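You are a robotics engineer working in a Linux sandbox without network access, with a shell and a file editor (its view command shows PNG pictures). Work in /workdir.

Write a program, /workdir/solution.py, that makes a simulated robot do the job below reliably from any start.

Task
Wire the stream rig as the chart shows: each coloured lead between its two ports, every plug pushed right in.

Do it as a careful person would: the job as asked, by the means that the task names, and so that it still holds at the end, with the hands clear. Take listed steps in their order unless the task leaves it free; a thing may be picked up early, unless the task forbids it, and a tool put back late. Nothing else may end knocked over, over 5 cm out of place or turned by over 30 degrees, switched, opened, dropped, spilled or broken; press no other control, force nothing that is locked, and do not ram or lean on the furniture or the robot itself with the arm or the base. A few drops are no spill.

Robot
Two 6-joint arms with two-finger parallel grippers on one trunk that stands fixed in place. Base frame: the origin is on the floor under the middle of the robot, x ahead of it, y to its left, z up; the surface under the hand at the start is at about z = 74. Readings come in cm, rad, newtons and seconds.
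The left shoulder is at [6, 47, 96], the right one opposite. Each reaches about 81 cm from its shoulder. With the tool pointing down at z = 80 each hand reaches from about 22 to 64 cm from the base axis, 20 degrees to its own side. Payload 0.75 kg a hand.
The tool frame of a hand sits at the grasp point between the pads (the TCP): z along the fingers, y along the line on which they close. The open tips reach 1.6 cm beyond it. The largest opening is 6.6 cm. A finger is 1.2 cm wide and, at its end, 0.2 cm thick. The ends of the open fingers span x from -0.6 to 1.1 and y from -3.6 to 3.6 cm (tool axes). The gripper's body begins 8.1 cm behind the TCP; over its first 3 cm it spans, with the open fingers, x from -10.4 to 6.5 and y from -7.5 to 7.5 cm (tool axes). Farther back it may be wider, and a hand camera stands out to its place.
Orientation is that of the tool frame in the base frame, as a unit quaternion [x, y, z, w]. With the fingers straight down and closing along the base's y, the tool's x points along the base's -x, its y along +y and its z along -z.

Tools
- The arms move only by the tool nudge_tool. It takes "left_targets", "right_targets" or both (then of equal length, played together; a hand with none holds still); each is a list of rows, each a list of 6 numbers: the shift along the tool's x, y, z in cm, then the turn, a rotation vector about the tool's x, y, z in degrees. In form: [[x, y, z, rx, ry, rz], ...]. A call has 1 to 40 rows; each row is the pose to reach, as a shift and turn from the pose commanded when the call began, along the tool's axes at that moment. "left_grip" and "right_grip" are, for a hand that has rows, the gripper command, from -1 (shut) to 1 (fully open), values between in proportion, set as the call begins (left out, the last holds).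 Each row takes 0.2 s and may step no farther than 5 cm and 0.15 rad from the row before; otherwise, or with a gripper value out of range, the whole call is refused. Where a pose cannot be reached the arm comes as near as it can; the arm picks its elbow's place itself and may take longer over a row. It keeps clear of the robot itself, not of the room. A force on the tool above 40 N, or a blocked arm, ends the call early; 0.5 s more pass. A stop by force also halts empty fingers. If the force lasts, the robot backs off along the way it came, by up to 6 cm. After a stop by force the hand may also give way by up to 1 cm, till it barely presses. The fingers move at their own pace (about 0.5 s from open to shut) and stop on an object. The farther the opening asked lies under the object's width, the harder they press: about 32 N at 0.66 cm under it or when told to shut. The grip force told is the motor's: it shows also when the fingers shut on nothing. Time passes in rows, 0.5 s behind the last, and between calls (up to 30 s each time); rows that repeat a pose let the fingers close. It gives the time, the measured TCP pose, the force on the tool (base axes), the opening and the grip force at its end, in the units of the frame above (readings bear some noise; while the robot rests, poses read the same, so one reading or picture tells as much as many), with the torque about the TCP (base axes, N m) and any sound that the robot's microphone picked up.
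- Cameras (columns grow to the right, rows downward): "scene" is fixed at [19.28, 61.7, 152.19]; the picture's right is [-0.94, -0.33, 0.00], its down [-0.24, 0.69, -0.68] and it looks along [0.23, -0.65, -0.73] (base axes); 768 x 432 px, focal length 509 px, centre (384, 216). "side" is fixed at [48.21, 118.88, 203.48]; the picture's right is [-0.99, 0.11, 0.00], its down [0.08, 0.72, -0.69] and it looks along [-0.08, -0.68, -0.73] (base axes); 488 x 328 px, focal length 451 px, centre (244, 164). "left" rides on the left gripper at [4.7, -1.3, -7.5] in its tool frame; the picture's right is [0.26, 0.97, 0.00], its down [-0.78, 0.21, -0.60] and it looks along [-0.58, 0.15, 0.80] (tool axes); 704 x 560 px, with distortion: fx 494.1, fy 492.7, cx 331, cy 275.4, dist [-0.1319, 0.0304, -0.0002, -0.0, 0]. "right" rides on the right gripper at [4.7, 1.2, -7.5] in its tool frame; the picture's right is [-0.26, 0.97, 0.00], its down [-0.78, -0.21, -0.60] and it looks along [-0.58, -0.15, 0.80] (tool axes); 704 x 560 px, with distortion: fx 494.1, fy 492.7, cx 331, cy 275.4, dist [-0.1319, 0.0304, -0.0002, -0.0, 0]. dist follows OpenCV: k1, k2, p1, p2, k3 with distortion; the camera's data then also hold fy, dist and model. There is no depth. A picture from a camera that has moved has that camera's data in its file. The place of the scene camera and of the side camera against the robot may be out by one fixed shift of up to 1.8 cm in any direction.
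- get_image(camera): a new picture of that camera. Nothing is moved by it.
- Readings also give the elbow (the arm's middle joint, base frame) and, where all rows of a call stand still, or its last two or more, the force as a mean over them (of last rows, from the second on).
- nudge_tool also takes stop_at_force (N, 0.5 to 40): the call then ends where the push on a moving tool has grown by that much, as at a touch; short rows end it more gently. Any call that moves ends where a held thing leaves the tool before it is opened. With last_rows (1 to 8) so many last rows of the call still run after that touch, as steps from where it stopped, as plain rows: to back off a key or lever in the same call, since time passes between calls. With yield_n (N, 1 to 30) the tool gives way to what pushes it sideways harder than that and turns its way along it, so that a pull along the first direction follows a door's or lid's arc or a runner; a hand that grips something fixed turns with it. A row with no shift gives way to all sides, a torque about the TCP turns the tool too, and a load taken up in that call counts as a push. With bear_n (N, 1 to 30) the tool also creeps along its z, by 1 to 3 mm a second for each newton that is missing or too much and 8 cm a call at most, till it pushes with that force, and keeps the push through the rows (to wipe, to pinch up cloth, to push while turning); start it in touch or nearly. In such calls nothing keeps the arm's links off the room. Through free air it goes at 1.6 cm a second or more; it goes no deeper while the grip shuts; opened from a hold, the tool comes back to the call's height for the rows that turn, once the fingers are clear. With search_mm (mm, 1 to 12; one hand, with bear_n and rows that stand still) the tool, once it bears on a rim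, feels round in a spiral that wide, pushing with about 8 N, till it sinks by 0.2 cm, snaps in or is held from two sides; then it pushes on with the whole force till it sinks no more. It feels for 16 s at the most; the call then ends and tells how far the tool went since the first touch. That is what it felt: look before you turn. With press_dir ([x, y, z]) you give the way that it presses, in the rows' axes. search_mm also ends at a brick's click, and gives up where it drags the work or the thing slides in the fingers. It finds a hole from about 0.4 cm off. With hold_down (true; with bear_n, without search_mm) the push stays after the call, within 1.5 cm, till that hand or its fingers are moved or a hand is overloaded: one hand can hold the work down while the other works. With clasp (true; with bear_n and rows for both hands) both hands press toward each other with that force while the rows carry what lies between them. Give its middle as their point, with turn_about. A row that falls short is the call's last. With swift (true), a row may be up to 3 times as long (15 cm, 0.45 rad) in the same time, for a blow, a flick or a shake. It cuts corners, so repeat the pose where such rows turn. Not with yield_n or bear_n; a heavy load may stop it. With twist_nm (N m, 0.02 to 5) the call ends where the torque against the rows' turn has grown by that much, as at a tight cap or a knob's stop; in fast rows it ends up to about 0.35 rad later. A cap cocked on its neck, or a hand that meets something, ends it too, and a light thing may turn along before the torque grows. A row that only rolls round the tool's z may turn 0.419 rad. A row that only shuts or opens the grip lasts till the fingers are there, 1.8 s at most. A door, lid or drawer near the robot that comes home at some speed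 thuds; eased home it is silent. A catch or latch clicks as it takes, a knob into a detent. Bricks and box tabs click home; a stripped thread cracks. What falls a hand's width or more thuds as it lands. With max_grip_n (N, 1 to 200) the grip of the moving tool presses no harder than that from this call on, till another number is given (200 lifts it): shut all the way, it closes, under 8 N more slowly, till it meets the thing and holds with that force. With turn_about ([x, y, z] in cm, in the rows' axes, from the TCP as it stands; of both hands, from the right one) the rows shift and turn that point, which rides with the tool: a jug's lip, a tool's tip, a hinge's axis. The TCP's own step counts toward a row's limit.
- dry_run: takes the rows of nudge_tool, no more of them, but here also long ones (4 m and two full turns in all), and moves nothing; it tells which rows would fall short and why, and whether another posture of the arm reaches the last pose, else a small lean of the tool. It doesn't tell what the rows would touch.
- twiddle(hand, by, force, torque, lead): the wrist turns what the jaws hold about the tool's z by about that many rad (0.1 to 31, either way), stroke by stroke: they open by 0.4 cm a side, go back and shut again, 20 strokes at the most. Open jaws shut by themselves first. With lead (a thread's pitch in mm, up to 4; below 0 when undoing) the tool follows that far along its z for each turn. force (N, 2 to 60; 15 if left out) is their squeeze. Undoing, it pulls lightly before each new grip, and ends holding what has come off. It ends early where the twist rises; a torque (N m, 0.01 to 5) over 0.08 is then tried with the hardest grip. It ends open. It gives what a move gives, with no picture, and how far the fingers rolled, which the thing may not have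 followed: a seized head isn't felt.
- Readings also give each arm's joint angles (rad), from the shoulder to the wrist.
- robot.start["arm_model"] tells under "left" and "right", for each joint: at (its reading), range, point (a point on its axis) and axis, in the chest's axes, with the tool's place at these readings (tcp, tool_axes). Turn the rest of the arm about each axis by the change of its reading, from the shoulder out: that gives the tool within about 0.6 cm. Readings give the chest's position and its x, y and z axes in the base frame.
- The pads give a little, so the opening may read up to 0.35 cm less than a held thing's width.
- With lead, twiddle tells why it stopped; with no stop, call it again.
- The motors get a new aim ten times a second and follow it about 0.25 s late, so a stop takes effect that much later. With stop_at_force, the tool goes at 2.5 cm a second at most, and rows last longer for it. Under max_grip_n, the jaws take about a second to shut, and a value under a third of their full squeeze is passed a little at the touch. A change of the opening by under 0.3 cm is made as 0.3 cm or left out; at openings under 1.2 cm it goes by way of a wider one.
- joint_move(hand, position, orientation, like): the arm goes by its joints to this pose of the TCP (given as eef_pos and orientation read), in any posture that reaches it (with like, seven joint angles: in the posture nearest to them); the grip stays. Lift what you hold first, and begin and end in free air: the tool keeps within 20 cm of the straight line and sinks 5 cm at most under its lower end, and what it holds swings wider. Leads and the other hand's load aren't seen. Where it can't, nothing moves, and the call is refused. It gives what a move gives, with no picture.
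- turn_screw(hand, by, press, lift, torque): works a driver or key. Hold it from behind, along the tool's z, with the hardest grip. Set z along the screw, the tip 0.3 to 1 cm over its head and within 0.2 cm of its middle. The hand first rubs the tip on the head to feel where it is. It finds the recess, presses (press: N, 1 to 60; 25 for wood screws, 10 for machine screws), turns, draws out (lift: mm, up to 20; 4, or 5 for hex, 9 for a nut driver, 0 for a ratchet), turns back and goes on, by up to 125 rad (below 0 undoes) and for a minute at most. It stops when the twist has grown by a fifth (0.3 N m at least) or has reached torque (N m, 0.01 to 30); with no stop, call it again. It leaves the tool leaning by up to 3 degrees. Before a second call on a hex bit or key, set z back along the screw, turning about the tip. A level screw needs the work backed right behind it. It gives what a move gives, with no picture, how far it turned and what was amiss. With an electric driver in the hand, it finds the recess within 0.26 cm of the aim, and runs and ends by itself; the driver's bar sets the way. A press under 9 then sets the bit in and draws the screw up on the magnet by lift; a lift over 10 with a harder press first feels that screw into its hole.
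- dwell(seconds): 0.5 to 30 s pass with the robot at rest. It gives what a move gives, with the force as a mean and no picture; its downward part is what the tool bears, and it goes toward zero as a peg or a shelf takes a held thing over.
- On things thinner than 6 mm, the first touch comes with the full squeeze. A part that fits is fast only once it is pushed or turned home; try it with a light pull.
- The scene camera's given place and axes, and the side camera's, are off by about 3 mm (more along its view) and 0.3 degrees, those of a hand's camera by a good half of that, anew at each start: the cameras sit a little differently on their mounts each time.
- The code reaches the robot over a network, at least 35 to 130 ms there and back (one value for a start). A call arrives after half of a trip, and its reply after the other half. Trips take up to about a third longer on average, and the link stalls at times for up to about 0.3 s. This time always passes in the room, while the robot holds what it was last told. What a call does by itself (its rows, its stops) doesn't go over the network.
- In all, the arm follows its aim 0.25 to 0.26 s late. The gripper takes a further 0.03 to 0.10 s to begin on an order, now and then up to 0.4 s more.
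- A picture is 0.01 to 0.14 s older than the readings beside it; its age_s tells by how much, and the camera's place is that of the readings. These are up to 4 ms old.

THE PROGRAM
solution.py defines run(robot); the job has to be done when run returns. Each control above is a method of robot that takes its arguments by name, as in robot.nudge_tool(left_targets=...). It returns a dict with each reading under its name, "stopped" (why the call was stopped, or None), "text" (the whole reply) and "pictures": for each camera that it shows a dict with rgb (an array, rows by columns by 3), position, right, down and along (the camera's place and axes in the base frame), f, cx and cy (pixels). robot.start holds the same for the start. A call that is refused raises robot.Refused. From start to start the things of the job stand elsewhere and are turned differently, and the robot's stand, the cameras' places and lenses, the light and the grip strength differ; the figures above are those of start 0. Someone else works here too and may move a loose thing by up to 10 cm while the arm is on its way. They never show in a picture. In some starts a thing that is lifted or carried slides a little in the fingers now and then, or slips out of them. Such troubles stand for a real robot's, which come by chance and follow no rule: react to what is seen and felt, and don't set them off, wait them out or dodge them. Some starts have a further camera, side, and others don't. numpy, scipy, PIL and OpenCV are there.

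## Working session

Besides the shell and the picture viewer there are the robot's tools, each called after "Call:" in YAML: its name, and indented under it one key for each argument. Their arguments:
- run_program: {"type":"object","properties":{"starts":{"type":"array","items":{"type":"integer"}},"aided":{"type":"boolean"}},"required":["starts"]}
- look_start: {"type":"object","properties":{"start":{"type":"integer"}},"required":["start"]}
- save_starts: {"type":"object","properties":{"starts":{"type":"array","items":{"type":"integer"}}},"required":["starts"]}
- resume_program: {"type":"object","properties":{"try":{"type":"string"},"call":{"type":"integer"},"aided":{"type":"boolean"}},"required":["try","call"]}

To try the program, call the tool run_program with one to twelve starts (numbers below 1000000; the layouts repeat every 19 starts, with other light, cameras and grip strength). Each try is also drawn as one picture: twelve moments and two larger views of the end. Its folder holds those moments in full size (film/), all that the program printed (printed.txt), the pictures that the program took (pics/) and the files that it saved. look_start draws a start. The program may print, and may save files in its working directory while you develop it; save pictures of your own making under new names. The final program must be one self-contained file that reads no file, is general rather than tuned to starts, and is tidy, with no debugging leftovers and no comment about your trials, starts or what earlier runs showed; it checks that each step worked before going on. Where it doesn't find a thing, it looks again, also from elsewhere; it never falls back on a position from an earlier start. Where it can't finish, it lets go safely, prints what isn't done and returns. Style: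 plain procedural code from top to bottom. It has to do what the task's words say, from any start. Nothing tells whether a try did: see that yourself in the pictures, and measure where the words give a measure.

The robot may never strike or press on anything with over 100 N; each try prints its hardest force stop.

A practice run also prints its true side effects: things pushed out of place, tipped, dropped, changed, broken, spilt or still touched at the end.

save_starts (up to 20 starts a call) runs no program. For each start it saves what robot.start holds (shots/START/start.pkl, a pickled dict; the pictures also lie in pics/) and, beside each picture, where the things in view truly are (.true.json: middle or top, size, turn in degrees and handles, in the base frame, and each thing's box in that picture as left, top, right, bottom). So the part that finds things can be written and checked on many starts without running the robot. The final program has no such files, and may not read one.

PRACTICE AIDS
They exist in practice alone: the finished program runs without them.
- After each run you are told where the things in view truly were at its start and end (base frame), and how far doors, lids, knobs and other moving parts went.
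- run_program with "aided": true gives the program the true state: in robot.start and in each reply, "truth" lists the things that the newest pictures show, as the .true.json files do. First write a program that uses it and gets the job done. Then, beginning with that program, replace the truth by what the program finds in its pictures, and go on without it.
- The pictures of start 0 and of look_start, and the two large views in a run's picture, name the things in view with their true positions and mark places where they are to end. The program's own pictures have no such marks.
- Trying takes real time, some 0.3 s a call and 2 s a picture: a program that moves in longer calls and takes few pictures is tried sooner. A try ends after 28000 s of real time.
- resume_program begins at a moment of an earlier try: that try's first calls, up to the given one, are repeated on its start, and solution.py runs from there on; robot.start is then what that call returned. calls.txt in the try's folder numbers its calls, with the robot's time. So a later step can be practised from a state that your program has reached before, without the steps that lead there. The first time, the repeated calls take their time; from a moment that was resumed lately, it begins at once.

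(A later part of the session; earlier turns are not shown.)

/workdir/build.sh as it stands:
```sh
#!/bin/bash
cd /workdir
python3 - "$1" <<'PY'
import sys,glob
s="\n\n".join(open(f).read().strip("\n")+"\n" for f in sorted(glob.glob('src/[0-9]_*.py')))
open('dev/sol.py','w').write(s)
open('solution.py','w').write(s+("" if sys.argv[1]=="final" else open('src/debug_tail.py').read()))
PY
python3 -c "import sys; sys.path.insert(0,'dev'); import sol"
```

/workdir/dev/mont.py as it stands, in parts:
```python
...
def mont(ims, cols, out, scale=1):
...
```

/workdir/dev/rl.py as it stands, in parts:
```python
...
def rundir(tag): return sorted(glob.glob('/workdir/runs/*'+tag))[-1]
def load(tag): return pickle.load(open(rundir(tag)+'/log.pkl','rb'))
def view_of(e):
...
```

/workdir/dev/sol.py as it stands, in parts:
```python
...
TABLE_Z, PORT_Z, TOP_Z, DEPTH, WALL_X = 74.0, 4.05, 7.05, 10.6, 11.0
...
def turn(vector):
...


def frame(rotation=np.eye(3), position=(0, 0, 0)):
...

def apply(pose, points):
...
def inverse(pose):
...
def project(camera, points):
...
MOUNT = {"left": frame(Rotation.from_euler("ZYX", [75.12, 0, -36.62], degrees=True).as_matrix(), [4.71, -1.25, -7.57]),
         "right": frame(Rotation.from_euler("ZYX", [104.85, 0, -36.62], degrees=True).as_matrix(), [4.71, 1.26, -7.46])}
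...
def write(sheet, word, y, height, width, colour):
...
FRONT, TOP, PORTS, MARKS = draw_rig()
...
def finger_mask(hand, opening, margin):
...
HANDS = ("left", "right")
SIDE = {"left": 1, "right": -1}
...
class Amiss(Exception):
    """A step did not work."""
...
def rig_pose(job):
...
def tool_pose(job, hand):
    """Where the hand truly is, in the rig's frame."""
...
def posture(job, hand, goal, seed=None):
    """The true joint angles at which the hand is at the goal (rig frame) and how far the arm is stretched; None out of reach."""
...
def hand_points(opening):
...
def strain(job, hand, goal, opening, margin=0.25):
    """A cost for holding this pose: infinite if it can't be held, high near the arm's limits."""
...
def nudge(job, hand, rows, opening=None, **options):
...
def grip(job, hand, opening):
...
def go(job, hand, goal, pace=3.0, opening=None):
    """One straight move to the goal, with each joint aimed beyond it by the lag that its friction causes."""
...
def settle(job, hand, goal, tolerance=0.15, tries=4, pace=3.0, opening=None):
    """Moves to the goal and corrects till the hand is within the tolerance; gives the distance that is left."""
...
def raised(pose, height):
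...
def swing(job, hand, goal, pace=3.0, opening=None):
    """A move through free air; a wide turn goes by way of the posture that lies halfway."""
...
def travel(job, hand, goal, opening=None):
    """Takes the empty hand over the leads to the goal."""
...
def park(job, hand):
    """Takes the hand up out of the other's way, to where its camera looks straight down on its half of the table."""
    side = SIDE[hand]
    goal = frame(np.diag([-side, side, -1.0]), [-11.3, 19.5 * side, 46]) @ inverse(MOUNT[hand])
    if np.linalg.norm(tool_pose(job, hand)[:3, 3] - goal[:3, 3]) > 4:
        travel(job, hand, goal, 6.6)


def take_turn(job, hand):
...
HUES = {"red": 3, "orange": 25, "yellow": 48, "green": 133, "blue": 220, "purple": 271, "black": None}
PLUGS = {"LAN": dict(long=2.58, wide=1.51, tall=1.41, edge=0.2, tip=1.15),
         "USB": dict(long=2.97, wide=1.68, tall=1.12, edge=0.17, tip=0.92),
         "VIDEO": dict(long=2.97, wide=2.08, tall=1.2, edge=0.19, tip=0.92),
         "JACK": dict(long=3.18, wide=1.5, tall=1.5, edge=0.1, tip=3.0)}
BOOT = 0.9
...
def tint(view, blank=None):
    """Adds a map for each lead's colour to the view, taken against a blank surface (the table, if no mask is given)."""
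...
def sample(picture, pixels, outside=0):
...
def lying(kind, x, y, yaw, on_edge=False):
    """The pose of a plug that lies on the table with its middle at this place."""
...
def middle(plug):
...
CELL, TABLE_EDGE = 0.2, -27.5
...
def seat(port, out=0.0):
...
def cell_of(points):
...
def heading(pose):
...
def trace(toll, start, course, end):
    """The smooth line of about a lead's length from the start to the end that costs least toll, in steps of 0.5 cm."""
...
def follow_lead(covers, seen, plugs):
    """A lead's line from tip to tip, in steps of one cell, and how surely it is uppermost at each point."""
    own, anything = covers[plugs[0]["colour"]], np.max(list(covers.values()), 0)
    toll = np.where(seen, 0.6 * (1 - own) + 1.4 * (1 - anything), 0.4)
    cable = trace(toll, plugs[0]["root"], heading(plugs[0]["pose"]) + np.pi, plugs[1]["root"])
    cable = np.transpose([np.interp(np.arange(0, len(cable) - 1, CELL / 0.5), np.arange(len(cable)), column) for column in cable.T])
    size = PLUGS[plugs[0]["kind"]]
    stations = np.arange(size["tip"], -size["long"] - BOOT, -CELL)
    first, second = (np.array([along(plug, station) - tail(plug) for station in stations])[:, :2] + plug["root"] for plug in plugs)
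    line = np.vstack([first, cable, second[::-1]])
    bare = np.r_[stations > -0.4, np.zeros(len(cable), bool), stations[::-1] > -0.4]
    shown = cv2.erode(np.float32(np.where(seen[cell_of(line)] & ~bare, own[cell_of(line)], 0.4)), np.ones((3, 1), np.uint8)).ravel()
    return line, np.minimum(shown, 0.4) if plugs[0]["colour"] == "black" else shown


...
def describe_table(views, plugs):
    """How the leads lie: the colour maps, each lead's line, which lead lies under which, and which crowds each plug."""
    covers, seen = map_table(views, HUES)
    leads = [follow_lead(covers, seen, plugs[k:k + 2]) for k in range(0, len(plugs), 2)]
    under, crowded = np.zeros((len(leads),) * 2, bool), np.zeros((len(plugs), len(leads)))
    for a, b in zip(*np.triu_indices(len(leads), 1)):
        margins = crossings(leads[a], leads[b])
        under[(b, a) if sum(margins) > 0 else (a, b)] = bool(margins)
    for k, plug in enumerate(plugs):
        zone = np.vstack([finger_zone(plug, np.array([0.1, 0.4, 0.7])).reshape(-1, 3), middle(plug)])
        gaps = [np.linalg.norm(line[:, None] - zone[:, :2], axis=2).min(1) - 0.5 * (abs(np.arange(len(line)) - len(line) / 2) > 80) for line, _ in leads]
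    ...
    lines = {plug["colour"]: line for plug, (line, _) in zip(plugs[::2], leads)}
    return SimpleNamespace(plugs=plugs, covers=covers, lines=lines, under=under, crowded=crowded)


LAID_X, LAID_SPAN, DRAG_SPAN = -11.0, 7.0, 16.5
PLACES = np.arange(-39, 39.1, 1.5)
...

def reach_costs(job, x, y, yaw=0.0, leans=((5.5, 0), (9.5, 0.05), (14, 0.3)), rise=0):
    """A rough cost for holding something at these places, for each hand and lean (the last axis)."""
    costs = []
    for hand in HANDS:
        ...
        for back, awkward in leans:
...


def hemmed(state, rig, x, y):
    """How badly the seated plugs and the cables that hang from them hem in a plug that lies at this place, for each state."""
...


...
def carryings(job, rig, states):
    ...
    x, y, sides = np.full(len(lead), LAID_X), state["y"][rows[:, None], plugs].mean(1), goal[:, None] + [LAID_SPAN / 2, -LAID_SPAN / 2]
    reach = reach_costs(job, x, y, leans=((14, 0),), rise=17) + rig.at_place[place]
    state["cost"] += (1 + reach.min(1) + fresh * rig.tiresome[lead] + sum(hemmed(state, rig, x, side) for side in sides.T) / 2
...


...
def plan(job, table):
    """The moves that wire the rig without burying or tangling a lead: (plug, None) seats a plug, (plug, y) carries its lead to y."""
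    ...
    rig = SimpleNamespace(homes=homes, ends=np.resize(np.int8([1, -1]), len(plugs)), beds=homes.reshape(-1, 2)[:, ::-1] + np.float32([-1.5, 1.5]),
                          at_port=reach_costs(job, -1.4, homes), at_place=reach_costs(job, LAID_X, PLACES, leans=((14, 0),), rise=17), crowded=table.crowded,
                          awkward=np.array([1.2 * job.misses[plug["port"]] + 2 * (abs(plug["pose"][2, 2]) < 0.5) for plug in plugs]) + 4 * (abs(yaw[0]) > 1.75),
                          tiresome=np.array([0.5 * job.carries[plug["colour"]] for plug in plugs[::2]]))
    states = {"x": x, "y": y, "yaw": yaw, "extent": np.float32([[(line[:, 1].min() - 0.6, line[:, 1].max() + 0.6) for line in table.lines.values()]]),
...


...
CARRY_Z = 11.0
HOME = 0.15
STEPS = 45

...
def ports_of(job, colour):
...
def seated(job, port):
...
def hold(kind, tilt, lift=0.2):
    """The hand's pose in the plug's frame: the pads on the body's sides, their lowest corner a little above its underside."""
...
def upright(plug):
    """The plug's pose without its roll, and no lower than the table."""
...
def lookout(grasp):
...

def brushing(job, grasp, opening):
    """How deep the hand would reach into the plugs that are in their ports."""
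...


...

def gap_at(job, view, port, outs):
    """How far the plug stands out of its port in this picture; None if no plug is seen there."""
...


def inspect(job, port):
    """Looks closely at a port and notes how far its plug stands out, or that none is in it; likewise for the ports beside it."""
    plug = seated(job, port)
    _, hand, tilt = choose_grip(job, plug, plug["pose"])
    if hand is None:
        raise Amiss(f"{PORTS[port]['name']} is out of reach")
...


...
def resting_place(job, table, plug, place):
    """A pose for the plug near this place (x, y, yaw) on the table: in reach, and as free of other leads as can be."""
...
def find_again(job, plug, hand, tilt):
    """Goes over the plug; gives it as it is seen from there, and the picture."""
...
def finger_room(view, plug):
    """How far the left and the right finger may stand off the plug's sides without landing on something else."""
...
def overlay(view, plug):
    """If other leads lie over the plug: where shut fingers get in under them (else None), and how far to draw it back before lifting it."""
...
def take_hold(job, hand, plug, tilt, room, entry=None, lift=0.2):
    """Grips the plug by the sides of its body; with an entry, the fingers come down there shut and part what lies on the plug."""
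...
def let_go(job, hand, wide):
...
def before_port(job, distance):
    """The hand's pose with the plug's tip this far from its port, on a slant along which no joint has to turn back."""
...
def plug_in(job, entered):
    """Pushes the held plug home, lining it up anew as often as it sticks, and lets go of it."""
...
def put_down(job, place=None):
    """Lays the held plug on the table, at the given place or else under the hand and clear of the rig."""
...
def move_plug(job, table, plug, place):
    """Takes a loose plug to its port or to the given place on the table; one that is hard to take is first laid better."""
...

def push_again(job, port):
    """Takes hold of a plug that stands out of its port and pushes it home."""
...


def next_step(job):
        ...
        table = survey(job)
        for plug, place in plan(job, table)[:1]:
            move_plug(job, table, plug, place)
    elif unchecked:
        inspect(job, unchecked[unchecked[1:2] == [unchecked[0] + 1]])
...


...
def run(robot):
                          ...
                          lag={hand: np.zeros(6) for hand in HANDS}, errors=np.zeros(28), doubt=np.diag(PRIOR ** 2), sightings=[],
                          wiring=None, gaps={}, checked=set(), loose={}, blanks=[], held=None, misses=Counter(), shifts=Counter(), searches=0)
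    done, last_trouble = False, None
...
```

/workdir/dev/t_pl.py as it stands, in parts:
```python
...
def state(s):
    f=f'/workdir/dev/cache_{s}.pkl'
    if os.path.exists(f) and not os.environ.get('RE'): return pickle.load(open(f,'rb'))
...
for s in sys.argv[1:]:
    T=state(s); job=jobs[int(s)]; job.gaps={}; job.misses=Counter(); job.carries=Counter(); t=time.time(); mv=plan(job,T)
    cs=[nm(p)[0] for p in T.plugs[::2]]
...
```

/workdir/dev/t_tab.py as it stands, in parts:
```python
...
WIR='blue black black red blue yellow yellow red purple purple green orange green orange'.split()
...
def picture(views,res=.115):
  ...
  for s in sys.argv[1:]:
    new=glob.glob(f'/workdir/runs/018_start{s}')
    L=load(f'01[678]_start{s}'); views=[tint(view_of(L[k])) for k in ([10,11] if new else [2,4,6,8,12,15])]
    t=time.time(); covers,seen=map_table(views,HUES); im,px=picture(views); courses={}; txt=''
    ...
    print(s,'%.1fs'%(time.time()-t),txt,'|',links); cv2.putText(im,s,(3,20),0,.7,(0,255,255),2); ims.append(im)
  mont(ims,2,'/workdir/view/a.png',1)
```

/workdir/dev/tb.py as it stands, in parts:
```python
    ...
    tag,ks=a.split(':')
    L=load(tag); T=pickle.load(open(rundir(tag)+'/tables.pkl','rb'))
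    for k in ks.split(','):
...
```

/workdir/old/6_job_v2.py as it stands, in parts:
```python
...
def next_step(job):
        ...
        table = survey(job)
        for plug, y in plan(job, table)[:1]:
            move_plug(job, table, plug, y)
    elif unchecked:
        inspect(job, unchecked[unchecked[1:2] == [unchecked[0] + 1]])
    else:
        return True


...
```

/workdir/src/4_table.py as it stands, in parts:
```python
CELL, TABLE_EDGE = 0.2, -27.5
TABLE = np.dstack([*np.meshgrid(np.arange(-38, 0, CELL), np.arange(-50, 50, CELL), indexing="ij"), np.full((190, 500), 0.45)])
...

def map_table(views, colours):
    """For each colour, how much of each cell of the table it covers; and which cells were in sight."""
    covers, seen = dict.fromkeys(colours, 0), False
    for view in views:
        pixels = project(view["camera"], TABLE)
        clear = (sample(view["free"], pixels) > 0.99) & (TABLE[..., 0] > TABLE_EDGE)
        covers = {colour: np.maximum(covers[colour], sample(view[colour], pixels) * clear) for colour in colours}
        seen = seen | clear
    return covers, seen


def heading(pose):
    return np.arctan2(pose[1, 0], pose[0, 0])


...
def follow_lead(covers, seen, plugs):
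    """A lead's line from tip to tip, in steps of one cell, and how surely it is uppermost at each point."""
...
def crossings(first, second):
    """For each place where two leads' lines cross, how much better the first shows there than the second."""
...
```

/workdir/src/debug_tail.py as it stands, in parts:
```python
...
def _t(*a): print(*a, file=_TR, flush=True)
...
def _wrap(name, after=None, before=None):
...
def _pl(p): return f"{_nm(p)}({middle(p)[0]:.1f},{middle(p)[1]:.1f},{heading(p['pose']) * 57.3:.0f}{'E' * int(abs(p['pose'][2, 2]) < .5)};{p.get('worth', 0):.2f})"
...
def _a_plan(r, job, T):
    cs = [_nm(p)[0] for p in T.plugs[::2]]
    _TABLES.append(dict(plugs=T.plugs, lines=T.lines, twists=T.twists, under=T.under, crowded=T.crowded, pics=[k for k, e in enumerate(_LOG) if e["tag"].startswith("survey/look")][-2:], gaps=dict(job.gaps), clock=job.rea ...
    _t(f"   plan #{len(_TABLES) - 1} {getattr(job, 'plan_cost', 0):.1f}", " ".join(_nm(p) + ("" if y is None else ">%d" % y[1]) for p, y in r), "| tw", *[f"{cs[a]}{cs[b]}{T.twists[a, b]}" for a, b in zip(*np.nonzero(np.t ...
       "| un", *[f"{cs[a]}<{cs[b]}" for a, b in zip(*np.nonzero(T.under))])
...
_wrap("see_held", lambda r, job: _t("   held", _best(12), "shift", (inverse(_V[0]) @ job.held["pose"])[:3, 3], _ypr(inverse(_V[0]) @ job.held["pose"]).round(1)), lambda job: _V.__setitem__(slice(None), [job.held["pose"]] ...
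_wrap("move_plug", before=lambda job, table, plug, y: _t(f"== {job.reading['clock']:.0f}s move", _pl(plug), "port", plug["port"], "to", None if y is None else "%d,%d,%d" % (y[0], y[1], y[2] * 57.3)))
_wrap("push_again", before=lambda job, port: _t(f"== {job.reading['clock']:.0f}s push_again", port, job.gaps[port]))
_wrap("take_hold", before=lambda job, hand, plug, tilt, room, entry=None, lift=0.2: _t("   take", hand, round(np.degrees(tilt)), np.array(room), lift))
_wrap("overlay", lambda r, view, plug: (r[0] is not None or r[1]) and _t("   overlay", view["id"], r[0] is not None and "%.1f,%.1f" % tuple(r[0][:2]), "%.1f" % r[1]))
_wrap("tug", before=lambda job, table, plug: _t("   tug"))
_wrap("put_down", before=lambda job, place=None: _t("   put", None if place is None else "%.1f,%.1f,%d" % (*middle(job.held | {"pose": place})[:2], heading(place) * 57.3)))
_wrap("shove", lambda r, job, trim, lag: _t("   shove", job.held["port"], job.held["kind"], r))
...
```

```bash
cd /workdir; python3 - <<'E'
import re
p='src/4_table.py'; s=open(p).read()
old=s[s.index('def map_table'):s.index('def heading')]
new='''def map_table(views, colours):
    """For each colour, how much of each cell of the table it covers in the nearest view; and which cells were in sight."""
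    covers, nearest = dict.fromkeys(colours, 0), np.inf
    for view in views:
        pixels, distance = project(view["camera"], TABLE), np.linalg.norm(TABLE - view["camera"][:3, 3], axis=2)
        better = (sample(view["free"], pixels) > 0.99) & (TABLE[..., 0] > TABLE_EDGE) & (distance < nearest)
        covers = {colour: np.where(better, sample(view[colour], pixels), covers[colour]) for colour in colours}
        nearest = np.where(better, distance, nearest)
    return covers, np.isfinite(nearest)


'''
s=s.replace(old,new); open(p,'w').write(s)
E
./build.sh dbg; cd dev; cat > t_un.py <<'E'
from t_tab import *
# crossing margins on logged surveys: TAG:k ...
ims=[]
for a in sys.argv[1:]:
    tag,ks=a.split(':'); L=load(tag); T=pickle.load(open(rundir(tag)+'/tables.pkl','rb'))
    for k in ks.split(','):
        t=T[int(k)]; views=[tint(view_of(L[i])) for i in t['pics']]; im,px=picture(views,float(os.environ.get('RES',.115)))
        covers,seen=map_table(views,HUES); pl=t['plugs']; leads={pl[j]['colour']:follow_lead(covers,seen,pl[j:j+2]) for j in range(0,len(pl),2)}
        for c,(line,_) in leads.items():
            cv2.polylines(im,[np.int32([px(p) for p in line])],False,(255,255,255),1); cv2.circle(im,px(line[len(line)//2]),4,(255,255,0),1)
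        print(tag,k,*[f"{a}/{b}:{np.round(crossings(leads[a],leads[b]),2)}" for a,b in itertools.combinations(leads,2) if crossings(leads[a],leads[b])])
        cv2.putText(im,tag[4:]+' #'+k,(3,im.shape[0]-6),0,.6,(0,255,255),2); ims.append(im)
mont(ims,2 if len(ims)>1 else 1,'/workdir/view/a.png',1)
E
python3 t_un.py 021_start0:0,1,3,5 020_start3:0 020_start2:0 021_start1:5 021_start2:5
```

```text
021_start0 0 black/purple:[ 0.29  0.27 -0.89  0.28] black/red:[0.27] purple/red:[ 0.74 -0.83]
021_start0 1 black/blue:[-0.12] purple/red:[ 0.92 -0.88]
021_start0 3 black/blue:[0.23] purple/red:[0.4  0.95] purple/yellow:[0.97] red/yellow:[-0.85 -0.72 -0.85]
021_start0 5 black/blue:[0.23] green/orange:[-0.87 -0.92] purple/red:[0.4  0.94] purple/yellow:[0.97] red/yellow:[-0.94  0.   -0.94]
020_start3 0 black/purple:[0.14]
020_start2 0 purple/yellow:[-0.86  0.74]
021_start1 5 red/yellow:[0.64 0.84]
021_start2 5 black/blue:[0.4] black/red:[0.25]
```

View /workdir/view/a.png

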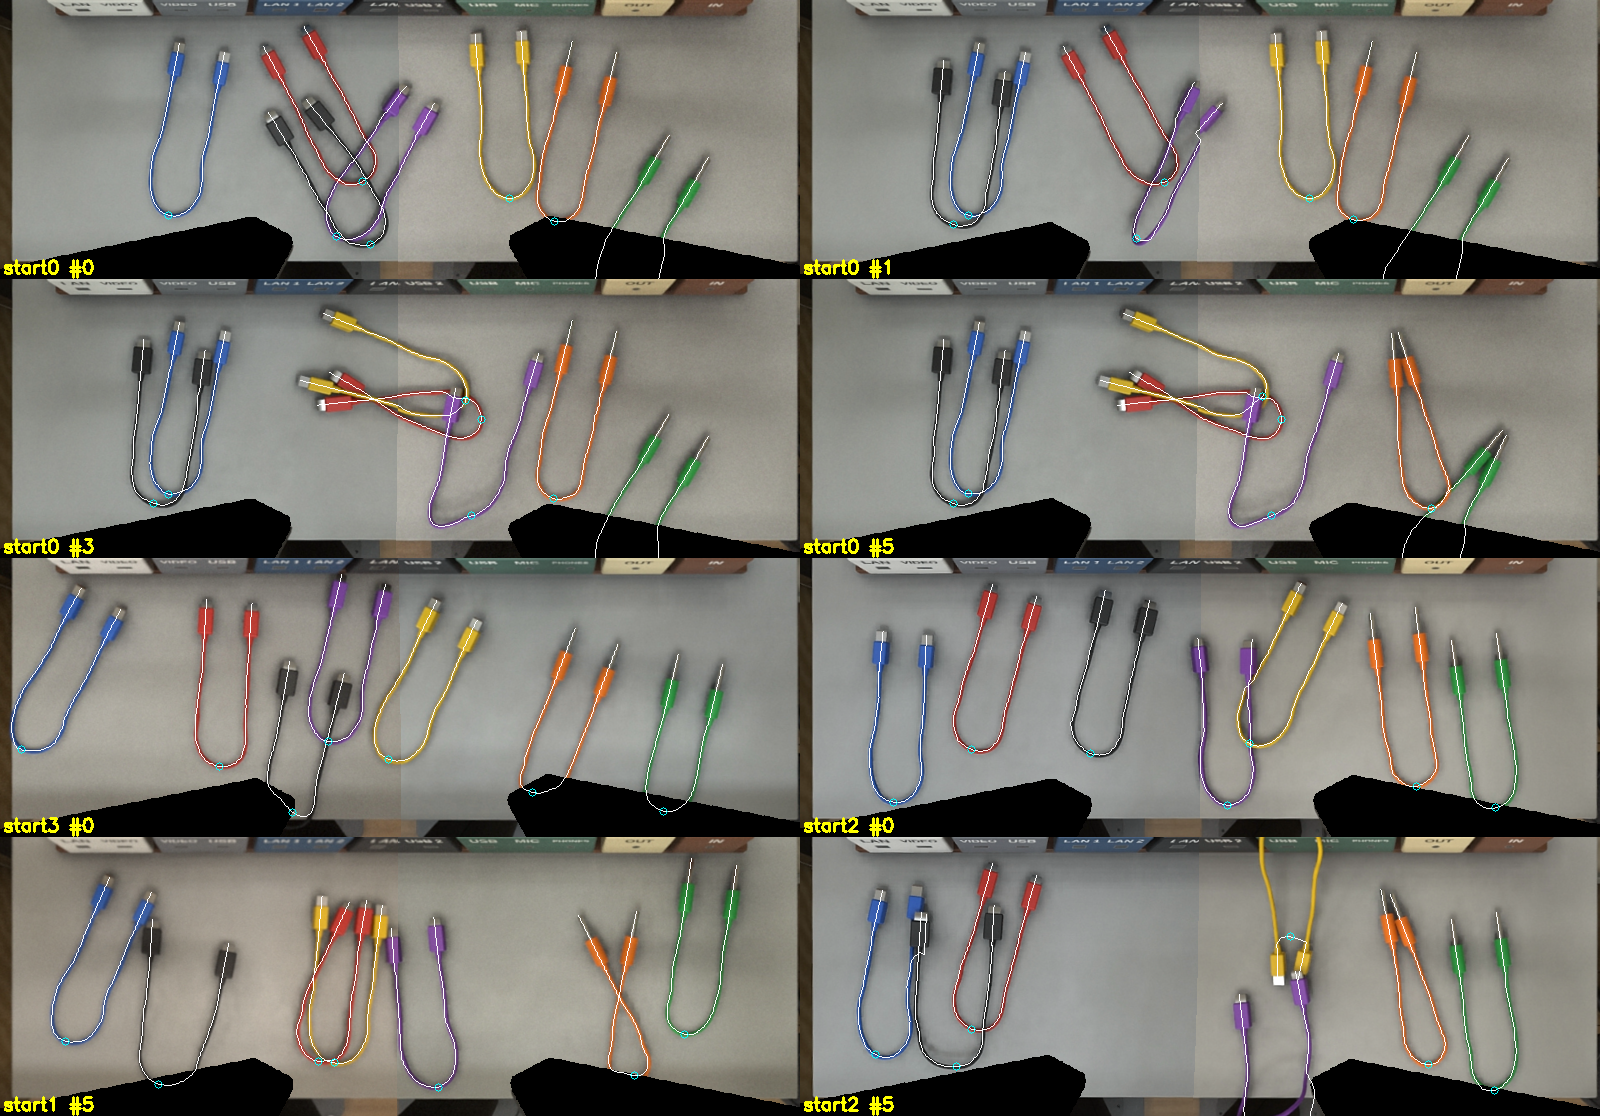

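```bash
cd /workdir/dev; cat > t_lk.py <<'E'
from t_tab import *
ims=[]
for s in range(19):
    new=glob.glob(f'/workdir/runs/018_start{s}')
    L=load(f'01[678]_start{s}'); views=[tint(view_of(L[k])) for k in ([10,11] if new else [2,4,6,8,12,15])]
    pl=pickle.load(open(f'cache_{s}.pkl','rb')).plugs
    covers,seen=map_table(views,HUES); leads={pl[j]['colour']:follow_lead(covers,seen,pl[j:j+2]) for j in range(0,len(pl),2)}
    out=[]; spots=[]
    for a,b in itertools.combinations(leads,2):
        m=crossings(leads[a],leads[b])
        if m:
            out.append(f"{a}/{b}:{np.round(m,2)}")
            d=np.linalg.norm(leads[a][0][:,None]-leads[b][0],axis=2); spots.append(leads[a][0][d.min(1)<.2].mean(0))
    print(s,*out)
    for c in spots:
        X,Y=np.meshgrid(c[0]+np.arange(8,-8,-.05),c[1]+np.arange(6,-6,-.05),indexing='ij'); P=np.dstack([X,Y,X*0+.45])
        v=max(views,key=lambda v:(sample(v['free'],project(v['camera'],P))>.99).mean()-.01*np.linalg.norm(v['camera'][:3,3]-[*c,0]))
        im=cv2.remap(v['rgb'],np.float32(project(v['camera'],P)),None,cv2.INTER_CUBIC); im=np.uint8(np.clip(im*150/np.percentile(im,70),0,255)[...,::-1]).copy()
        cv2.putText(im,str(s),(3,20),0,.7,(0,255,255),2); ims.append(im)
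mont(ims,7,'/workdir/view/a.png',1)
E
python3 t_lk.py
```

```text
0 red/purple:[ 0.88 -0.87] red/black:[-0.27] purple/black:[-0.18 -0.35 -0.25  0.88]
1
2 yellow/purple:[-0.75  0.89]
3 purple/black:[0.3]
4 red/blue:[-0.86 -0.9 ] yellow/purple:[-0.73]
5 purple/black:[-0.37  0.92]
6 red/blue:[0.69] yellow/purple:[0.86 0.87]
7 yellow/purple:[-0.91]
8 purple/black:[-0.26]
9 purple/black:[0.89 0.89]
10 purple/black:[-0.35]
11 red/blue:[0.93 0.9 ] orange/yellow:[0.94]
12 red/black:[0.88 0.03]
13 yellow/purple:[-0.81 -0.79]
14
15
16
17
18 red/black:[-0.27 -0.37]
```

View /workdir/view/a.png

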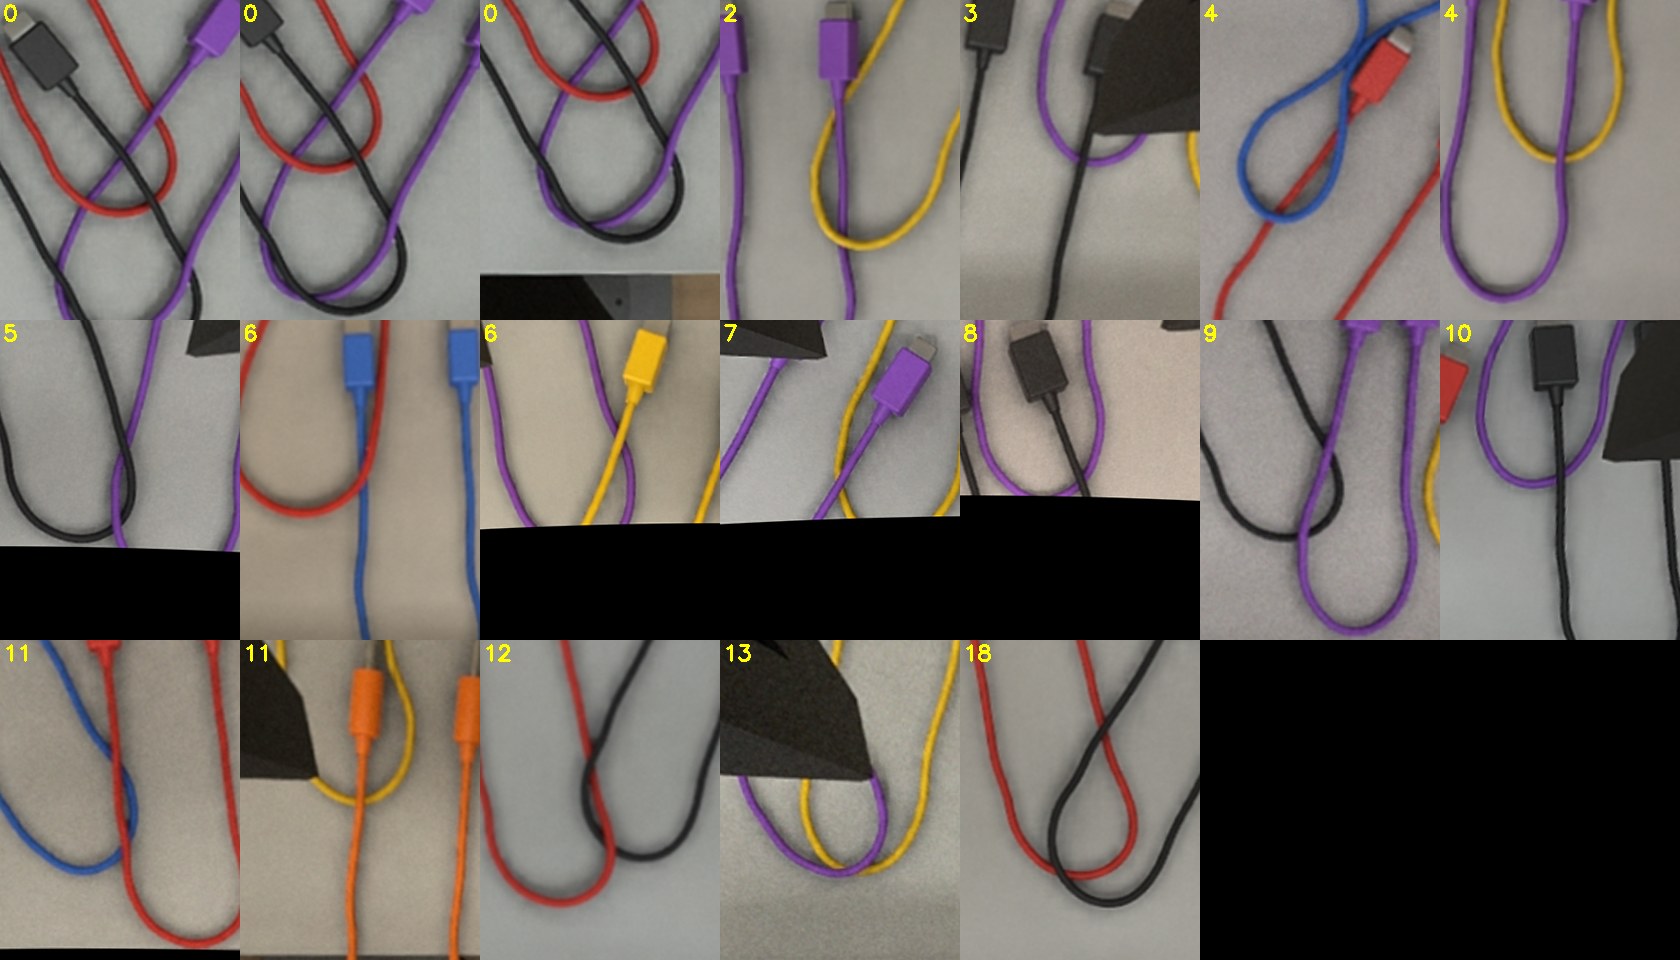

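```bash
cd /workdir/dev; cat > t_pk.py <<'E'
from t_tab import *
jobs=pickle.load(open('/workdir/dev/jobs.pkl','rb'))
for x,y,z in ((-11.3,19.5,46),(-13,19.5,50),(-13.3,19.5,53),(-13.3,21,53),(-13.5,21,56)):
    r=[]
    for s in range(19):
        for hand in HANDS:
            side=SIDE[hand]; goal=frame(np.diag([-side, side, -1.0]), [x, y*side, z]) @ inverse(MOUNT[hand])
            a,st=posture(jobs[s],hand,goal); r.append((st,np.nan if a is None else a[4],np.nan if a is None else a[5],strain(jobs[s],hand,goal,6.6)))
    r=np.array(r); print(x,y,z,r.min(0),r.max(0))
    px=project(goal@MOUNT[hand],TABLE); m=sample(finger_mask(hand,6.6,9),px)>.01
    xs=TABLE[:,0,0]; rows=m[:,(TABLE[0,:,1]>-46)&(TABLE[0,:,1]<0)].any(1); print('  free x',xs[~rows].min(),xs[~rows].max())
    P=np.array([[[x_,y_,4.05] for y_ in np.arange(-36,0,.5)] for x_ in np.arange(-4,2,.2)]); m=sample(finger_mask(hand,6.6,6),project(goal@MOUNT[hand],P))>.01; print('  seated free to',P[~m.any(1),0,0].max())
E
python3 t_pk.py
```

```text
-11.3 19.5 46 [44.84  1.26  1.49  0.  ] [53.55  1.5   1.9   0.  ]
  free x -23.599999999999795 -0.19999999999946283
  seated free to 1.600000000000005
-13 19.5 50 [46.61  1.35  1.57  0.  ] [54.9   1.6   1.99  0.  ]
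  free x -26.399999999999835 -0.19999999999946283
  seated free to 1.2000000000000046
-13.3 19.5 53 [48.73  1.45  1.64  0.  ] [56.68  1.68  2.04  0.12]
  free x -27.39999999999985 -0.19999999999946283
  seated free to 1.8000000000000052
-13.3 21 53 [48.51  1.45  1.6   0.  ] [56.03  1.71  2.01  0.  ]
  free x -27.39999999999985 -0.19999999999946283
  seated free to 1.8000000000000052
-13.5 21 56 [50.79  1.55  1.68  0.  ] [58.    1.8   2.07  1.  ]
  free x -28.399999999999864 -0.19999999999946283
  seated free to 1.8000000000000052
```

```bash
cd /workdir; cp src/6_job.py old/6_job_v4.py; python3 - <<'E'
def sub(p,a,b,new):
    s=open(p).read(); i=s.index(a); j=s.index(b,i); open(p,'w').write(s[:i]+new+s[j:])
def rep(p,a,b):
    s=open(p).read(); assert a in s,a; open(p,'w').write(s.replace(a,b))
J='src/6_job.py'
rep('src/2_arm.py','[-11.3, 19.5 * side, 46]','[-13.2, 20 * side, 51]')
rep('src/4_table.py','''np.where(seen[cell_of(line)] & ~bare, own[cell_of(line)], 0.4)), np.ones((3, 1), np.uint8)).ravel()
    return line, np.minimum(shown, 0.4) if plugs[0]["colour"] == "black" else shown''','''np.where(seen[cell_of(line)] & ~bare, own[cell_of(line)], 0.6)), np.ones((3, 1), np.uint8)).ravel()
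    return line, np.full(len(line), 0.6) if plugs[0]["colour"] == "black" else shown''')
rep('src/4_table.py','''    for a, b in zip(*np.triu_indices(len(leads), 1)):
        margins = crossings(leads[a], leads[b])
        under[(b, a) if sum(margins) > 0 else (a, b)] = bool(margins)
''','''    for a, b in zip(*np.nonzero(1 - np.eye(len(leads)))):
        margins = crossings(leads[a], leads[b])
        under[a, b] = sum(margins) < 0 or min(margins, default=0) < -0.2
''')
rep('src/4_table.py','covers=covers, lines','covers=covers, seen=seen, lines')
sub(J,'def brushing','def gap_at','''def beneath(job, points):
    """Whether any of these points would meet a plug that is in its port if it went straight up or down."""
    x, y, _ = points[points[:, 2] < PORT_Z + 1].T
    sizes = [(PLUGS[PORTS[port]["kind"]], PORTS[port]["y"]) for port in job.gaps]
    return any(((x > -size["long"] - BOOT - 0.2) & (abs(y - at) < size["wide"] / 2 + 0.15)).any() for size, at in sizes)


def choose_grip(job, plug, target, hands=HANDS):
    """The cheapest hand and tilt with which the plug can be both taken and brought to the target pose."""
    kind, best = plug["kind"], (np.inf, None, None)
    wide = PLUGS[kind]["wide"]
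    for hand in hands:
        for tilt in np.radians([15, 10, 20, 25, 30, 35, 40, 45, 0, -10]):
            grasp, end = upright(plug) @ hold(kind, tilt), target @ hold(kind, tilt)
            barred = plug["port"] not in job.gaps and beneath(job, apply(grasp, hand_points(wide + 1.2)))
            cost = np.inf if barred else 3 * abs(tilt - np.radians(17))
            for pose, opening in ((end, wide), (grasp, wide + 1.4), (lookout(grasp), 6.6), (raised(grasp, CARRY_Z), wide),
                                  (raised(frame(position=[-3, 0, 0]) @ end, CARRY_Z), wide)):
                cost += strain(job, hand, pose, opening) if cost < best[0] else 0
            if cost < best[0]:
                best = (cost, hand, tilt)
    return best


''')
rep(J,'''    plug = seated(job, port)
    _, hand, tilt = choose_grip(job, plug, plug["pose"])
''','''    plug = seated(job, port)
    _, hand, tilt = choose_grip(job, plug, plug["pose"])
''')
rep(J,'barred = plug["port"] not in job.gaps and beneath','barred = middle(plug)[2] < PORT_Z - 1 and beneath')
sub(J,'def tug','def push_again','''def course(line, k):
    return np.arctan2(*(line[k + 3] - line[k - 3])[::-1])


def choose_pinch(job, table, colour, stations, route_from):
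    """The cheapest hand and route for pinching a cable at one of these points of its line, given with their costs."""
    line, best = table.lines[colour], (np.inf, None, None)
    others = np.max([cover for other, cover in table.covers.items() if other != colour], 0)
    options = []
    for k, extra in stations:
        zone = apply(lying("JACK", *line[k], course(line, k)), np.mgrid[-2.4:-0.7:0.2, -1.6:1.7:0.2, :1].reshape(3, -1).T)
        extra += 12 * others[cell_of(zone)].mean() + 3 * (1 - table.covers[colour][cell_of(line[k])]) + 20 * max(0, TABLE_EDGE + 0.5 - line[k, 0])
        options += [(extra + 1.5 * tilt, k, tilt, yaw) for tilt in np.radians([0, 15, 30, 42]) for yaw in (0, np.pi)]
    for extra, k, tilt, yaw in sorted(options):
        route = route_from(k, lying("JACK", *line[k], course(line, k) + yaw) @ hold("JACK", tilt, 0))
        for hand in HANDS:
            cost = np.inf if beneath(job, apply(route[0], hand_points(PINCH))) else extra
            for pose in route:
                cost += strain(job, hand, pose, PINCH) / 2 if cost < best[0] else 0
            if cost < best[0]:
                best = (cost, hand, route)
    return best


def take_cable(job, colour, hand, route):
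    """Sets the fingertips on the table either side of a cable, pinches it and takes it along the route; back, if the way is barred."""
    take_turn(job, hand)
    job.checked.clear()
    travel(job, hand, raised(route[0], route[0][2, 3] + 3), PINCH)
    settle(job, hand, raised(route[0], route[0][2, 3] + 1.2), 0.25, 2, 1.2)
    nudge(job, hand, [[0.0] * 6] * 6, bear_n=3, press_dir=(-route[0][2, :3]).tolist())
    job.lag[hand] = np.zeros(6)
    passed = [raised(route[0], route[0][2, 3] + 1)]
    try:
        if not 0.15 < grip(job, hand, 0) < 0.55:
            passed = []
            raise Amiss(f"the {colour} cable was not pinched properly")
        for pose in route[1:]:
            swing(job, hand, pose, 2.0)
            passed.append(pose)
    except Amiss:
        for pose in passed[::-1] if job.reading[f"{hand}_width"] > 0.15 else []:
            swing(job, hand, pose, 2.0)
        raise
    finally:
        let_go(job, hand, 0.7)


def drag(job, table, colour, stations, shift):
    """Draws a cable along the table by one of these points, toward the rig or away from it, and turns it to run straight at it."""
    line = table.lines[colour]

    def route_from(k, grasp):
        askew = (course(line, k) + np.pi * (k < len(line) / 2) + np.pi) % (2 * np.pi) - np.pi
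        motion = frame(turn([0, 0, -np.clip(askew, -1, 1)]), [max(line[k, 0] + shift, APEX_X), line[k, 1], 1.0])
        return [grasp, raised(grasp, grasp[2, 3] + 1), motion @ frame(position=[*-line[k], 0]) @ grasp]
    _, hand, route = choose_pinch(job, table, colour, stations, route_from)
    if hand is None:
        raise Amiss(f"the {colour} lead is out of reach")
    take_cable(job, colour, hand, route)


def carry_route(line, k, grasp, y):
    """From a grasp at this point of a lead: up over its plugs, across to y, and down again so that the plugs come to face the rig."""
    half, ahead = len(line) // 2, (line[0] + line[-1]) / 2 - line[k]
    side = np.sign(np.sin(np.arctan2(ahead[1], ahead[0]) - course(line, half)))
    ahead, height = ahead / np.linalg.norm(ahead), CELL * max(k, len(line) - k) + 2.5
    laid = frame(turn([0, 0, -course(line, k) - side * np.pi / 2]), [APEX_X, y, 0]) @ frame(position=[*-line[k], 0]) @ grasp
    up = [frame(position=[min(way * ahead[0], -12 - line[k, 0]), way * ahead[1], z]) @ grasp for way, z in ((2, 7), (7, 15), (12, height))]
    down = [frame(position=[way, 0, z]) @ laid for way, z in ((12, height), (10, height - 8), (4, 8), (0, 1.2))]
    return [grasp, *up, *down]


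def carry(job, table, colour, y):
    """Lifts a whole lead by its middle and lays it down at y, or as far toward there as one hand can take it."""
    line = table.lines[colour]
    half = len(line) // 2
    job.carries[colour] += 1
    if line[half - 15:half + 16, 0].max() < TABLE_EDGE + 0.5:
        return drag(job, table, colour, [(k, abs(k - half) / 20) for k in range(40, len(line) - 40, 5)], APEX_X + 3 - line[half, 0])
    stations = [(k, abs(k - half) / 10) for k in range(half - 21, half + 22, 3)]
    for share in (1, 0.8, 0.6, 0.4):
        goal = line[half, 1] + share * (y - line[half, 1])
        _, hand, route = choose_pinch(job, table, colour, stations, lambda k, grasp: carry_route(line, k, grasp, goal))
        if hand:
            take_cable(job, colour, hand, route)
            for port in ports_of(job, colour):
                job.misses[port] = 0
            job.loose[colour] = []
            return
    job.carries[colour] += 3
    raise Amiss(f"the {colour} lead can't be carried")


def tug(job, table, plug):
    """Draws a plug that can't be taken as it lies into the open by its cable."""
    count, first = len(table.lines[plug["colour"]]), plug["port"] == ports_of(job, plug["colour"])[0]
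    stations = [(k if first else count - 1 - k, k / 20) for k in range(40, 100, 5)]
    drag(job, table, plug["colour"], stations, -6 if middle(plug)[0] > -14 else 4)


def connect(job, table, plug):
    """Takes a loose plug to its port; one that is hard to take or to bring there is only laid better for now."""
    colour, port, size = plug["colour"], plug["port"], PLUGS[plug["kind"]]
    awkward, y, home = job.misses[port] % 3, middle(plug)[1], PORTS[port]["y"]
    target, direct = seat(port), not awkward and choose_grip(job, plug, seat(port))[1]
    if not direct:
        y = np.median([y + np.clip(home - y, -3, 3), home, -rig_pose(job)[1, 3]])
        target = resting_place(job, table, plug, np.array([LAID_X, y, 0.5 * heading(plug["pose"])]))
    if target is None or awkward == 2 or abs(plug["pose"][2, 2]) < 0.5 and not awkward:
        job.misses[port] += 1
        return tug(job, table, plug)
    plug, view = find_again(job, plug, *choose_grip(job, plug, target)[1:])
    job.misses[port] += 1
    _, hand, tilt = choose_grip(job, plug, target, [view["hand"]])
    if hand is None:
        raise Amiss(f"the {colour} plug is out of reach")
    entry, back = overlay(view, plug)
    while back < 6 and beneath(job, apply(upright(plug), np.mgrid[-size["long"]:size["tip"] + 0.4:0.3, -0.8:0.9:0.8, :1].reshape(3, -1).T - [back, 0, 0])):
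        back += 0.5
    job.checked.clear()
    take_hold(job, hand, plug, tilt, finger_room(view, plug), entry, 0.6 if awkward else 0.2)
    job.misses[port] = 0
    job.loose[colour] = [other for other in job.loose[colour] if np.linalg.norm(middle(other) - middle(plug)) > 1]
    if back:
        go(job, hand, frame(position=upright(plug)[:3, :3] @ [-back, 0, 0.1]) @ tool_pose(job, hand), 1.5)
    go(job, hand, raised(tool_pose(job, hand), CARRY_Z), 2.0)
    if not direct:
        return put_down(job, target)
    swing(job, hand, raised(before_port(job, 4), CARRY_Z))
    plug_in(job, False)
    inspect(job, port)


''')
rep(J,'''        for plug, place in plan(job, table)[:1]:
            move_plug(job, table, plug, place)
''','''        for plug, y in plan(job, table)[:1]:
            if y is None:
                connect(job, table, plug)
            else:
                carry(job, table, plug["colour"], y)
''')
rep(J,'shifts=Counter()','carries=Counter()')
rep(J,'STEPS = 45','PINCH = 2.4\nSTEPS = 50')
P='src/5_plan.py'
rep(P,'LAID_X, LAID_SPAN, DRAG_SPAN = -11.0, 7.0, 16.5','APEX_X, LAID_X, LAID_SPAN, DRAG_SPAN = -26.0, -10.0, 7.0, 16.5')
sub(P,'def reach_costs','def hemmed','''def shoulder(job, hand):
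    return apply(inverse(rig_pose(job)), job.arms[hand]["points"][1])


def stretching(stretch):
    return np.where(stretch < 59, np.maximum(0, stretch - 55) ** 2 / 12, 12)


def reach_costs(job, x, y, yaw=0.0):
    """A rough cost for holding a plug at these places, for each hand and lean (the last axis)."""
    return np.stack([awkward + stretching(np.hypot(x - back * np.cos(yaw) - shoulder(job, hand)[0], y - back * np.sin(yaw) - shoulder(job, hand)[1]))
                     for hand in HANDS for back, awkward in ((5.5, 0), (9.5, 0.05), (14, 0.3))], -1)


def lift_costs(job, y):
    """A rough cost for holding a whole lead up over these places, for each hand (the last axis)."""
    shoulders = np.array([shoulder(job, hand) for hand in HANDS])
    return stretching(np.sqrt((APEX_X + 12 - shoulders[:, 0]) ** 2 + (abs(y[:, None] - shoulders[:, 1]) - 14) ** 2 + (40 - shoulders[:, 2]) ** 2))


''')
rep(P,'reach = reach_costs(job, x, y, leans=((14, 0),), rise=17) + rig.at_place[place]','reach = lift_costs(job, y) + rig.at_place[place]')
rep(P,'at_place=reach_costs(job, LAID_X, PLACES, leans=((14, 0),), rise=17)','at_place=lift_costs(job, PLACES)')
rep(P,'''tiresome=np.array([0.5 * job.carries[plug["colour"]] for plug in plugs[::2]]))''','''tiresome=np.array([0.5 * job.carries[colour] + (line[:, 0].min() < TABLE_EDGE - 2) for colour, line in table.lines.items()]))''')
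D='src/debug_tail.py'
rep(D,'twists=T.twists, ','')
rep(D,'''">%d" % y[1]) for p, y in r), "| tw", *[f"{cs[a]}{cs[b]}{T.twists[a, b]}" for a, b in zip(*np.nonzero(np.triu(T.twists)))],''','''">%d" % y) for p, y in r),''')
sub(D,'_wrap("move_plug"','_wrap("push_again"','''_wrap("connect", before=lambda job, table, plug: _t(f"== {job.reading['clock']:.0f}s", _pl(plug)))
_wrap("carry", before=lambda job, table, colour, y: _t(f"== {job.reading['clock']:.0f}s carry {colour} %.0f,%.0f>%.0f" % (*table.lines[colour][len(table.lines[colour]) // 2], y)))
_wrap("drag", before=lambda job, table, colour, st, shift: _t("   drag", round(shift)))
_wrap("take_cable", before=lambda job, colour, hand, route: _t("   pinch", hand, route[0][:3, 3], route[-1][:3, 3]))
''')
rep(D,'''_wrap("tug", before=lambda job, table, plug: _t("   tug"))\n''','')
E
cat > dev/sm.py <<'E'
import sys,re,glob
import os; N=int(os.environ.get('N',40)); A=int(os.environ.get('A',0))
for tag in sys.argv[1:]:
    f=sorted(glob.glob('/workdir/runs/*'+tag))[-1]+'/trace.txt'; print('####',tag); out=[]; pic=''; tw=''
    for l in open(f):
        l=l.strip()
        if l.startswith('plan'): tw='#'+l.split('#')[1].split()[0]+' '+l.split('| un')[1].strip().replace(' ',',')
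        elif l.startswith('=='): out.append(l[3:].replace('carry ','')+' '+tw)
        elif not out: continue
        elif l.startswith('take'): out[-1]+=' '+l.split()[1][0]+l.split()[2]
        elif l.startswith('pinch'): out[-1]+=' '+l.split()[1][0]
        elif l.startswith('overlay'): out[-1]+=' ov'+l[7:].replace(' False','')
        elif l.startswith('drag'): out[-1]+=' DRAG'+l[5:]
        elif l.startswith('put'): out[-1]+=' put'+l[4:]
        elif l.startswith('pic'): pic=l.split()[1]
        elif l.startswith('shove'): out[-1]+=' +' if l.endswith('True') else ' -'
        elif l.startswith('!!'): out[-1]+=f' [{pic}:'+re.sub(r'^the \w+ (plug|hand|cable|lead) ','',l[9:])[:34]+']'
        elif l.startswith('gap near') and (l.split()[4]=='None' or float(l.split()[4])>.15): out[-1]+=f' gap{l.split()[3]}={l.split()[4]}'
        elif l.startswith('gap far'): out[-1]+=f' far{l.split()[3]}'
        elif 'lacking' in l and not l.endswith('[]'): out[-1]+=' lack'+l.split('lacking')[1].replace("'",'').strip()
        if 'heard' in l and 'snap' not in l: out[-1]+=' <'+l.split('heard:')[1].split('|')[0].strip()[:12].replace(' ','_')+'>'
    for o in out[A:N]:
        w=[]; [w.append(x) for x in o.split() if x not in w or x in '+-']
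        print(re.sub(r' gap\d+=None',' g0',' '.join(w)).replace('was not gripped properly','grip').replace('was not pinched properly','pinch').replace('is not where it was seen','gone').replace('stopped in row','stop').replace(' hand): the','')[:170])
E
python3 - <<'E'
p='/workdir/dev/tb.py'; s=open(p).read()
i=s.index("            for c,(line,_)"); j=s.index("        cv2.putText")
s=s[:i]+"            for c,line in t['lines'].items(): cv2.polylines(im,[np.int32([px(p) for p in line])],False,(255,255,255),1)\n"+s[j:]
open(p,'w').write(s)
E
./build.sh dbg; cd dev; cat > t_cr.py <<'E'
from t_tab import *
import sol
from collections import Counter
jobs=pickle.load(open('/workdir/dev/jobs.pkl','rb'))
for s in map(int,sys.argv[1:]):
    new=glob.glob(f'/workdir/runs/018_start{s}')
    L=load(f'01[678]_start{s}'); views=[tint(view_of(L[k])) for k in ([10,11] if new else [2,4,6,8,12,15])]
    T=describe_table(views,pickle.load(open(f'cache_{s}.pkl','rb')).plugs); job=jobs[s]; job.gaps={}; job.misses=Counter(); job.carries=Counter(); job.loose={}; job.wiring=WIR
    print(s,shoulder(job,'left'))
    def tc(job,colour,hand,route): print('  ',colour,hand,route[0][:3,3],'tilt %.0f'%np.degrees(np.arccos(-route[0][2,2])),route[-1][:3,3],end=' ')
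    sol.take_cable=tc
    for c in T.lines:
        t=time.time()
        try: sol.carry(job,T,c,np.mean([PORTS[p]['y'] for p in ports_of(job,c)]))
        except Amiss as e: print('  ',e,end=' ')
        print('%.1fs'%(time.time()-t), T.lines[c][len(T.lines[c])//2])
E
python3 t_cr.py 0 2 17
```

```text
0 [-46.53  45.47  22.01]
   red left [-19.28   5.4    1.6 ] tilt 0 [-26.     9.95   2.8 ] 0.0s [-19.02   4.3 ]
   orange right [-22.77 -16.67   1.6 ] tilt 0 [-26.  -26.9   2.8] 0.0s [-23.47 -17.7 ]
   yellow right [-20.66 -13.3    1.7 ] tilt 42 [-26.     6.37   2.9 ] 0.3s [-20.7  -12.67]
   green right [-23.67 -24.87   1.6 ] tilt 0 [-13.32 -24.84   2.6 ] 0.0s [-33.34 -24.62]
   blue left [-22.81  26.4    1.74] tilt 15 [-26.    24.62   2.94] 0.0s [-22.75  26.57]
   purple right [-25.28   7.18   1.74] tilt 15 [-26.    -7.98   2.94] 0.1s [-25.18   7.32]
   black left [-25.97   3.29   1.6 ] tilt 0 [-26.    27.75   2.8 ] 0.1s [-25.99   3.34]
2 [-46.94  55.97  22.01]
   red left [-19.68  26.93   1.74] tilt 15 [-26.    10.18   2.94] 0.1s [-20.05  26.24]
   orange right [-24.16 -25.3    1.74] tilt 15 [-26.   -26.77   2.94] 0.1s [-24.3  -24.91]
   yellow right [-19.5   -7.57   1.74] tilt 15 [-26.     6.82   2.94] 0.1s [-19.31  -5.65]
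   green right [-25.56 -35.78   1.74] tilt 15 [-26.   -21.03   2.94] 0.1s [-26.33 -34.08]
   blue left [-26.04  35.75   1.74] tilt 15 [-26.    24.62   2.94] 0.0s [-26.1   35.33]
   purple right [-26.47  -3.18   1.6 ] tilt 0 [-26.    -7.85   2.8 ] 0.0s [-26.47  -3.13]
   black left [-19.95  13.49   1.7 ] tilt 42 [-26.    28.43   2.9 ] 0.2s [-20.48  12.38]
17 [-48.18  44.89  22.01]
   red left [-26.91  28.02   1.6 ] tilt 0 [-26.    10.05   2.8 ] 0.1s [-27.95  26.54]
   orange right [-20.63 -28.49   1.6 ] tilt 0 [-26.  -26.9   2.8] 0.0s [-20.61 -28.53]
   yellow left [-21.35 -19.38   1.7 ] tilt 42 [-26.     7.63   2.9 ] 0.5s [-21.28 -19.36]
   green right [-26.54 -41.7    1.6 ] tilt 0 [-26.  -20.9   2.8] 0.1s [-28.41 -40.53]
   blue left [-19.    28.78   1.6 ] tilt 0 [-26.    24.75   2.8 ] 0.0s [-18.83  28.27]
   purple left [-21.37   2.28   1.77] tilt 30 [-26.    -7.36   2.97] 0.4s [-21.38   1.84]
   black left [-26.14   9.82   1.6 ] tilt 0 [-26.    27.75   2.8 ] 0.0s [-26.14   9.87]
```

```bash
cd /workdir; python3 - <<'E'
def rep(p,a,b):
    s=open(p).read(); assert a in s,a; open(p,'w').write(s.replace(a,b))
J='src/6_job.py'
rep(J,'''            job.loose[colour] = []
            return
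''','''            return
''')
rep(J,'''        for pose in route[1:]:
            swing''','''        job.loose[colour] = []
        for pose in route[1:]:
            swing''')
E
./build.sh dbg
```

```text
(no output)
```

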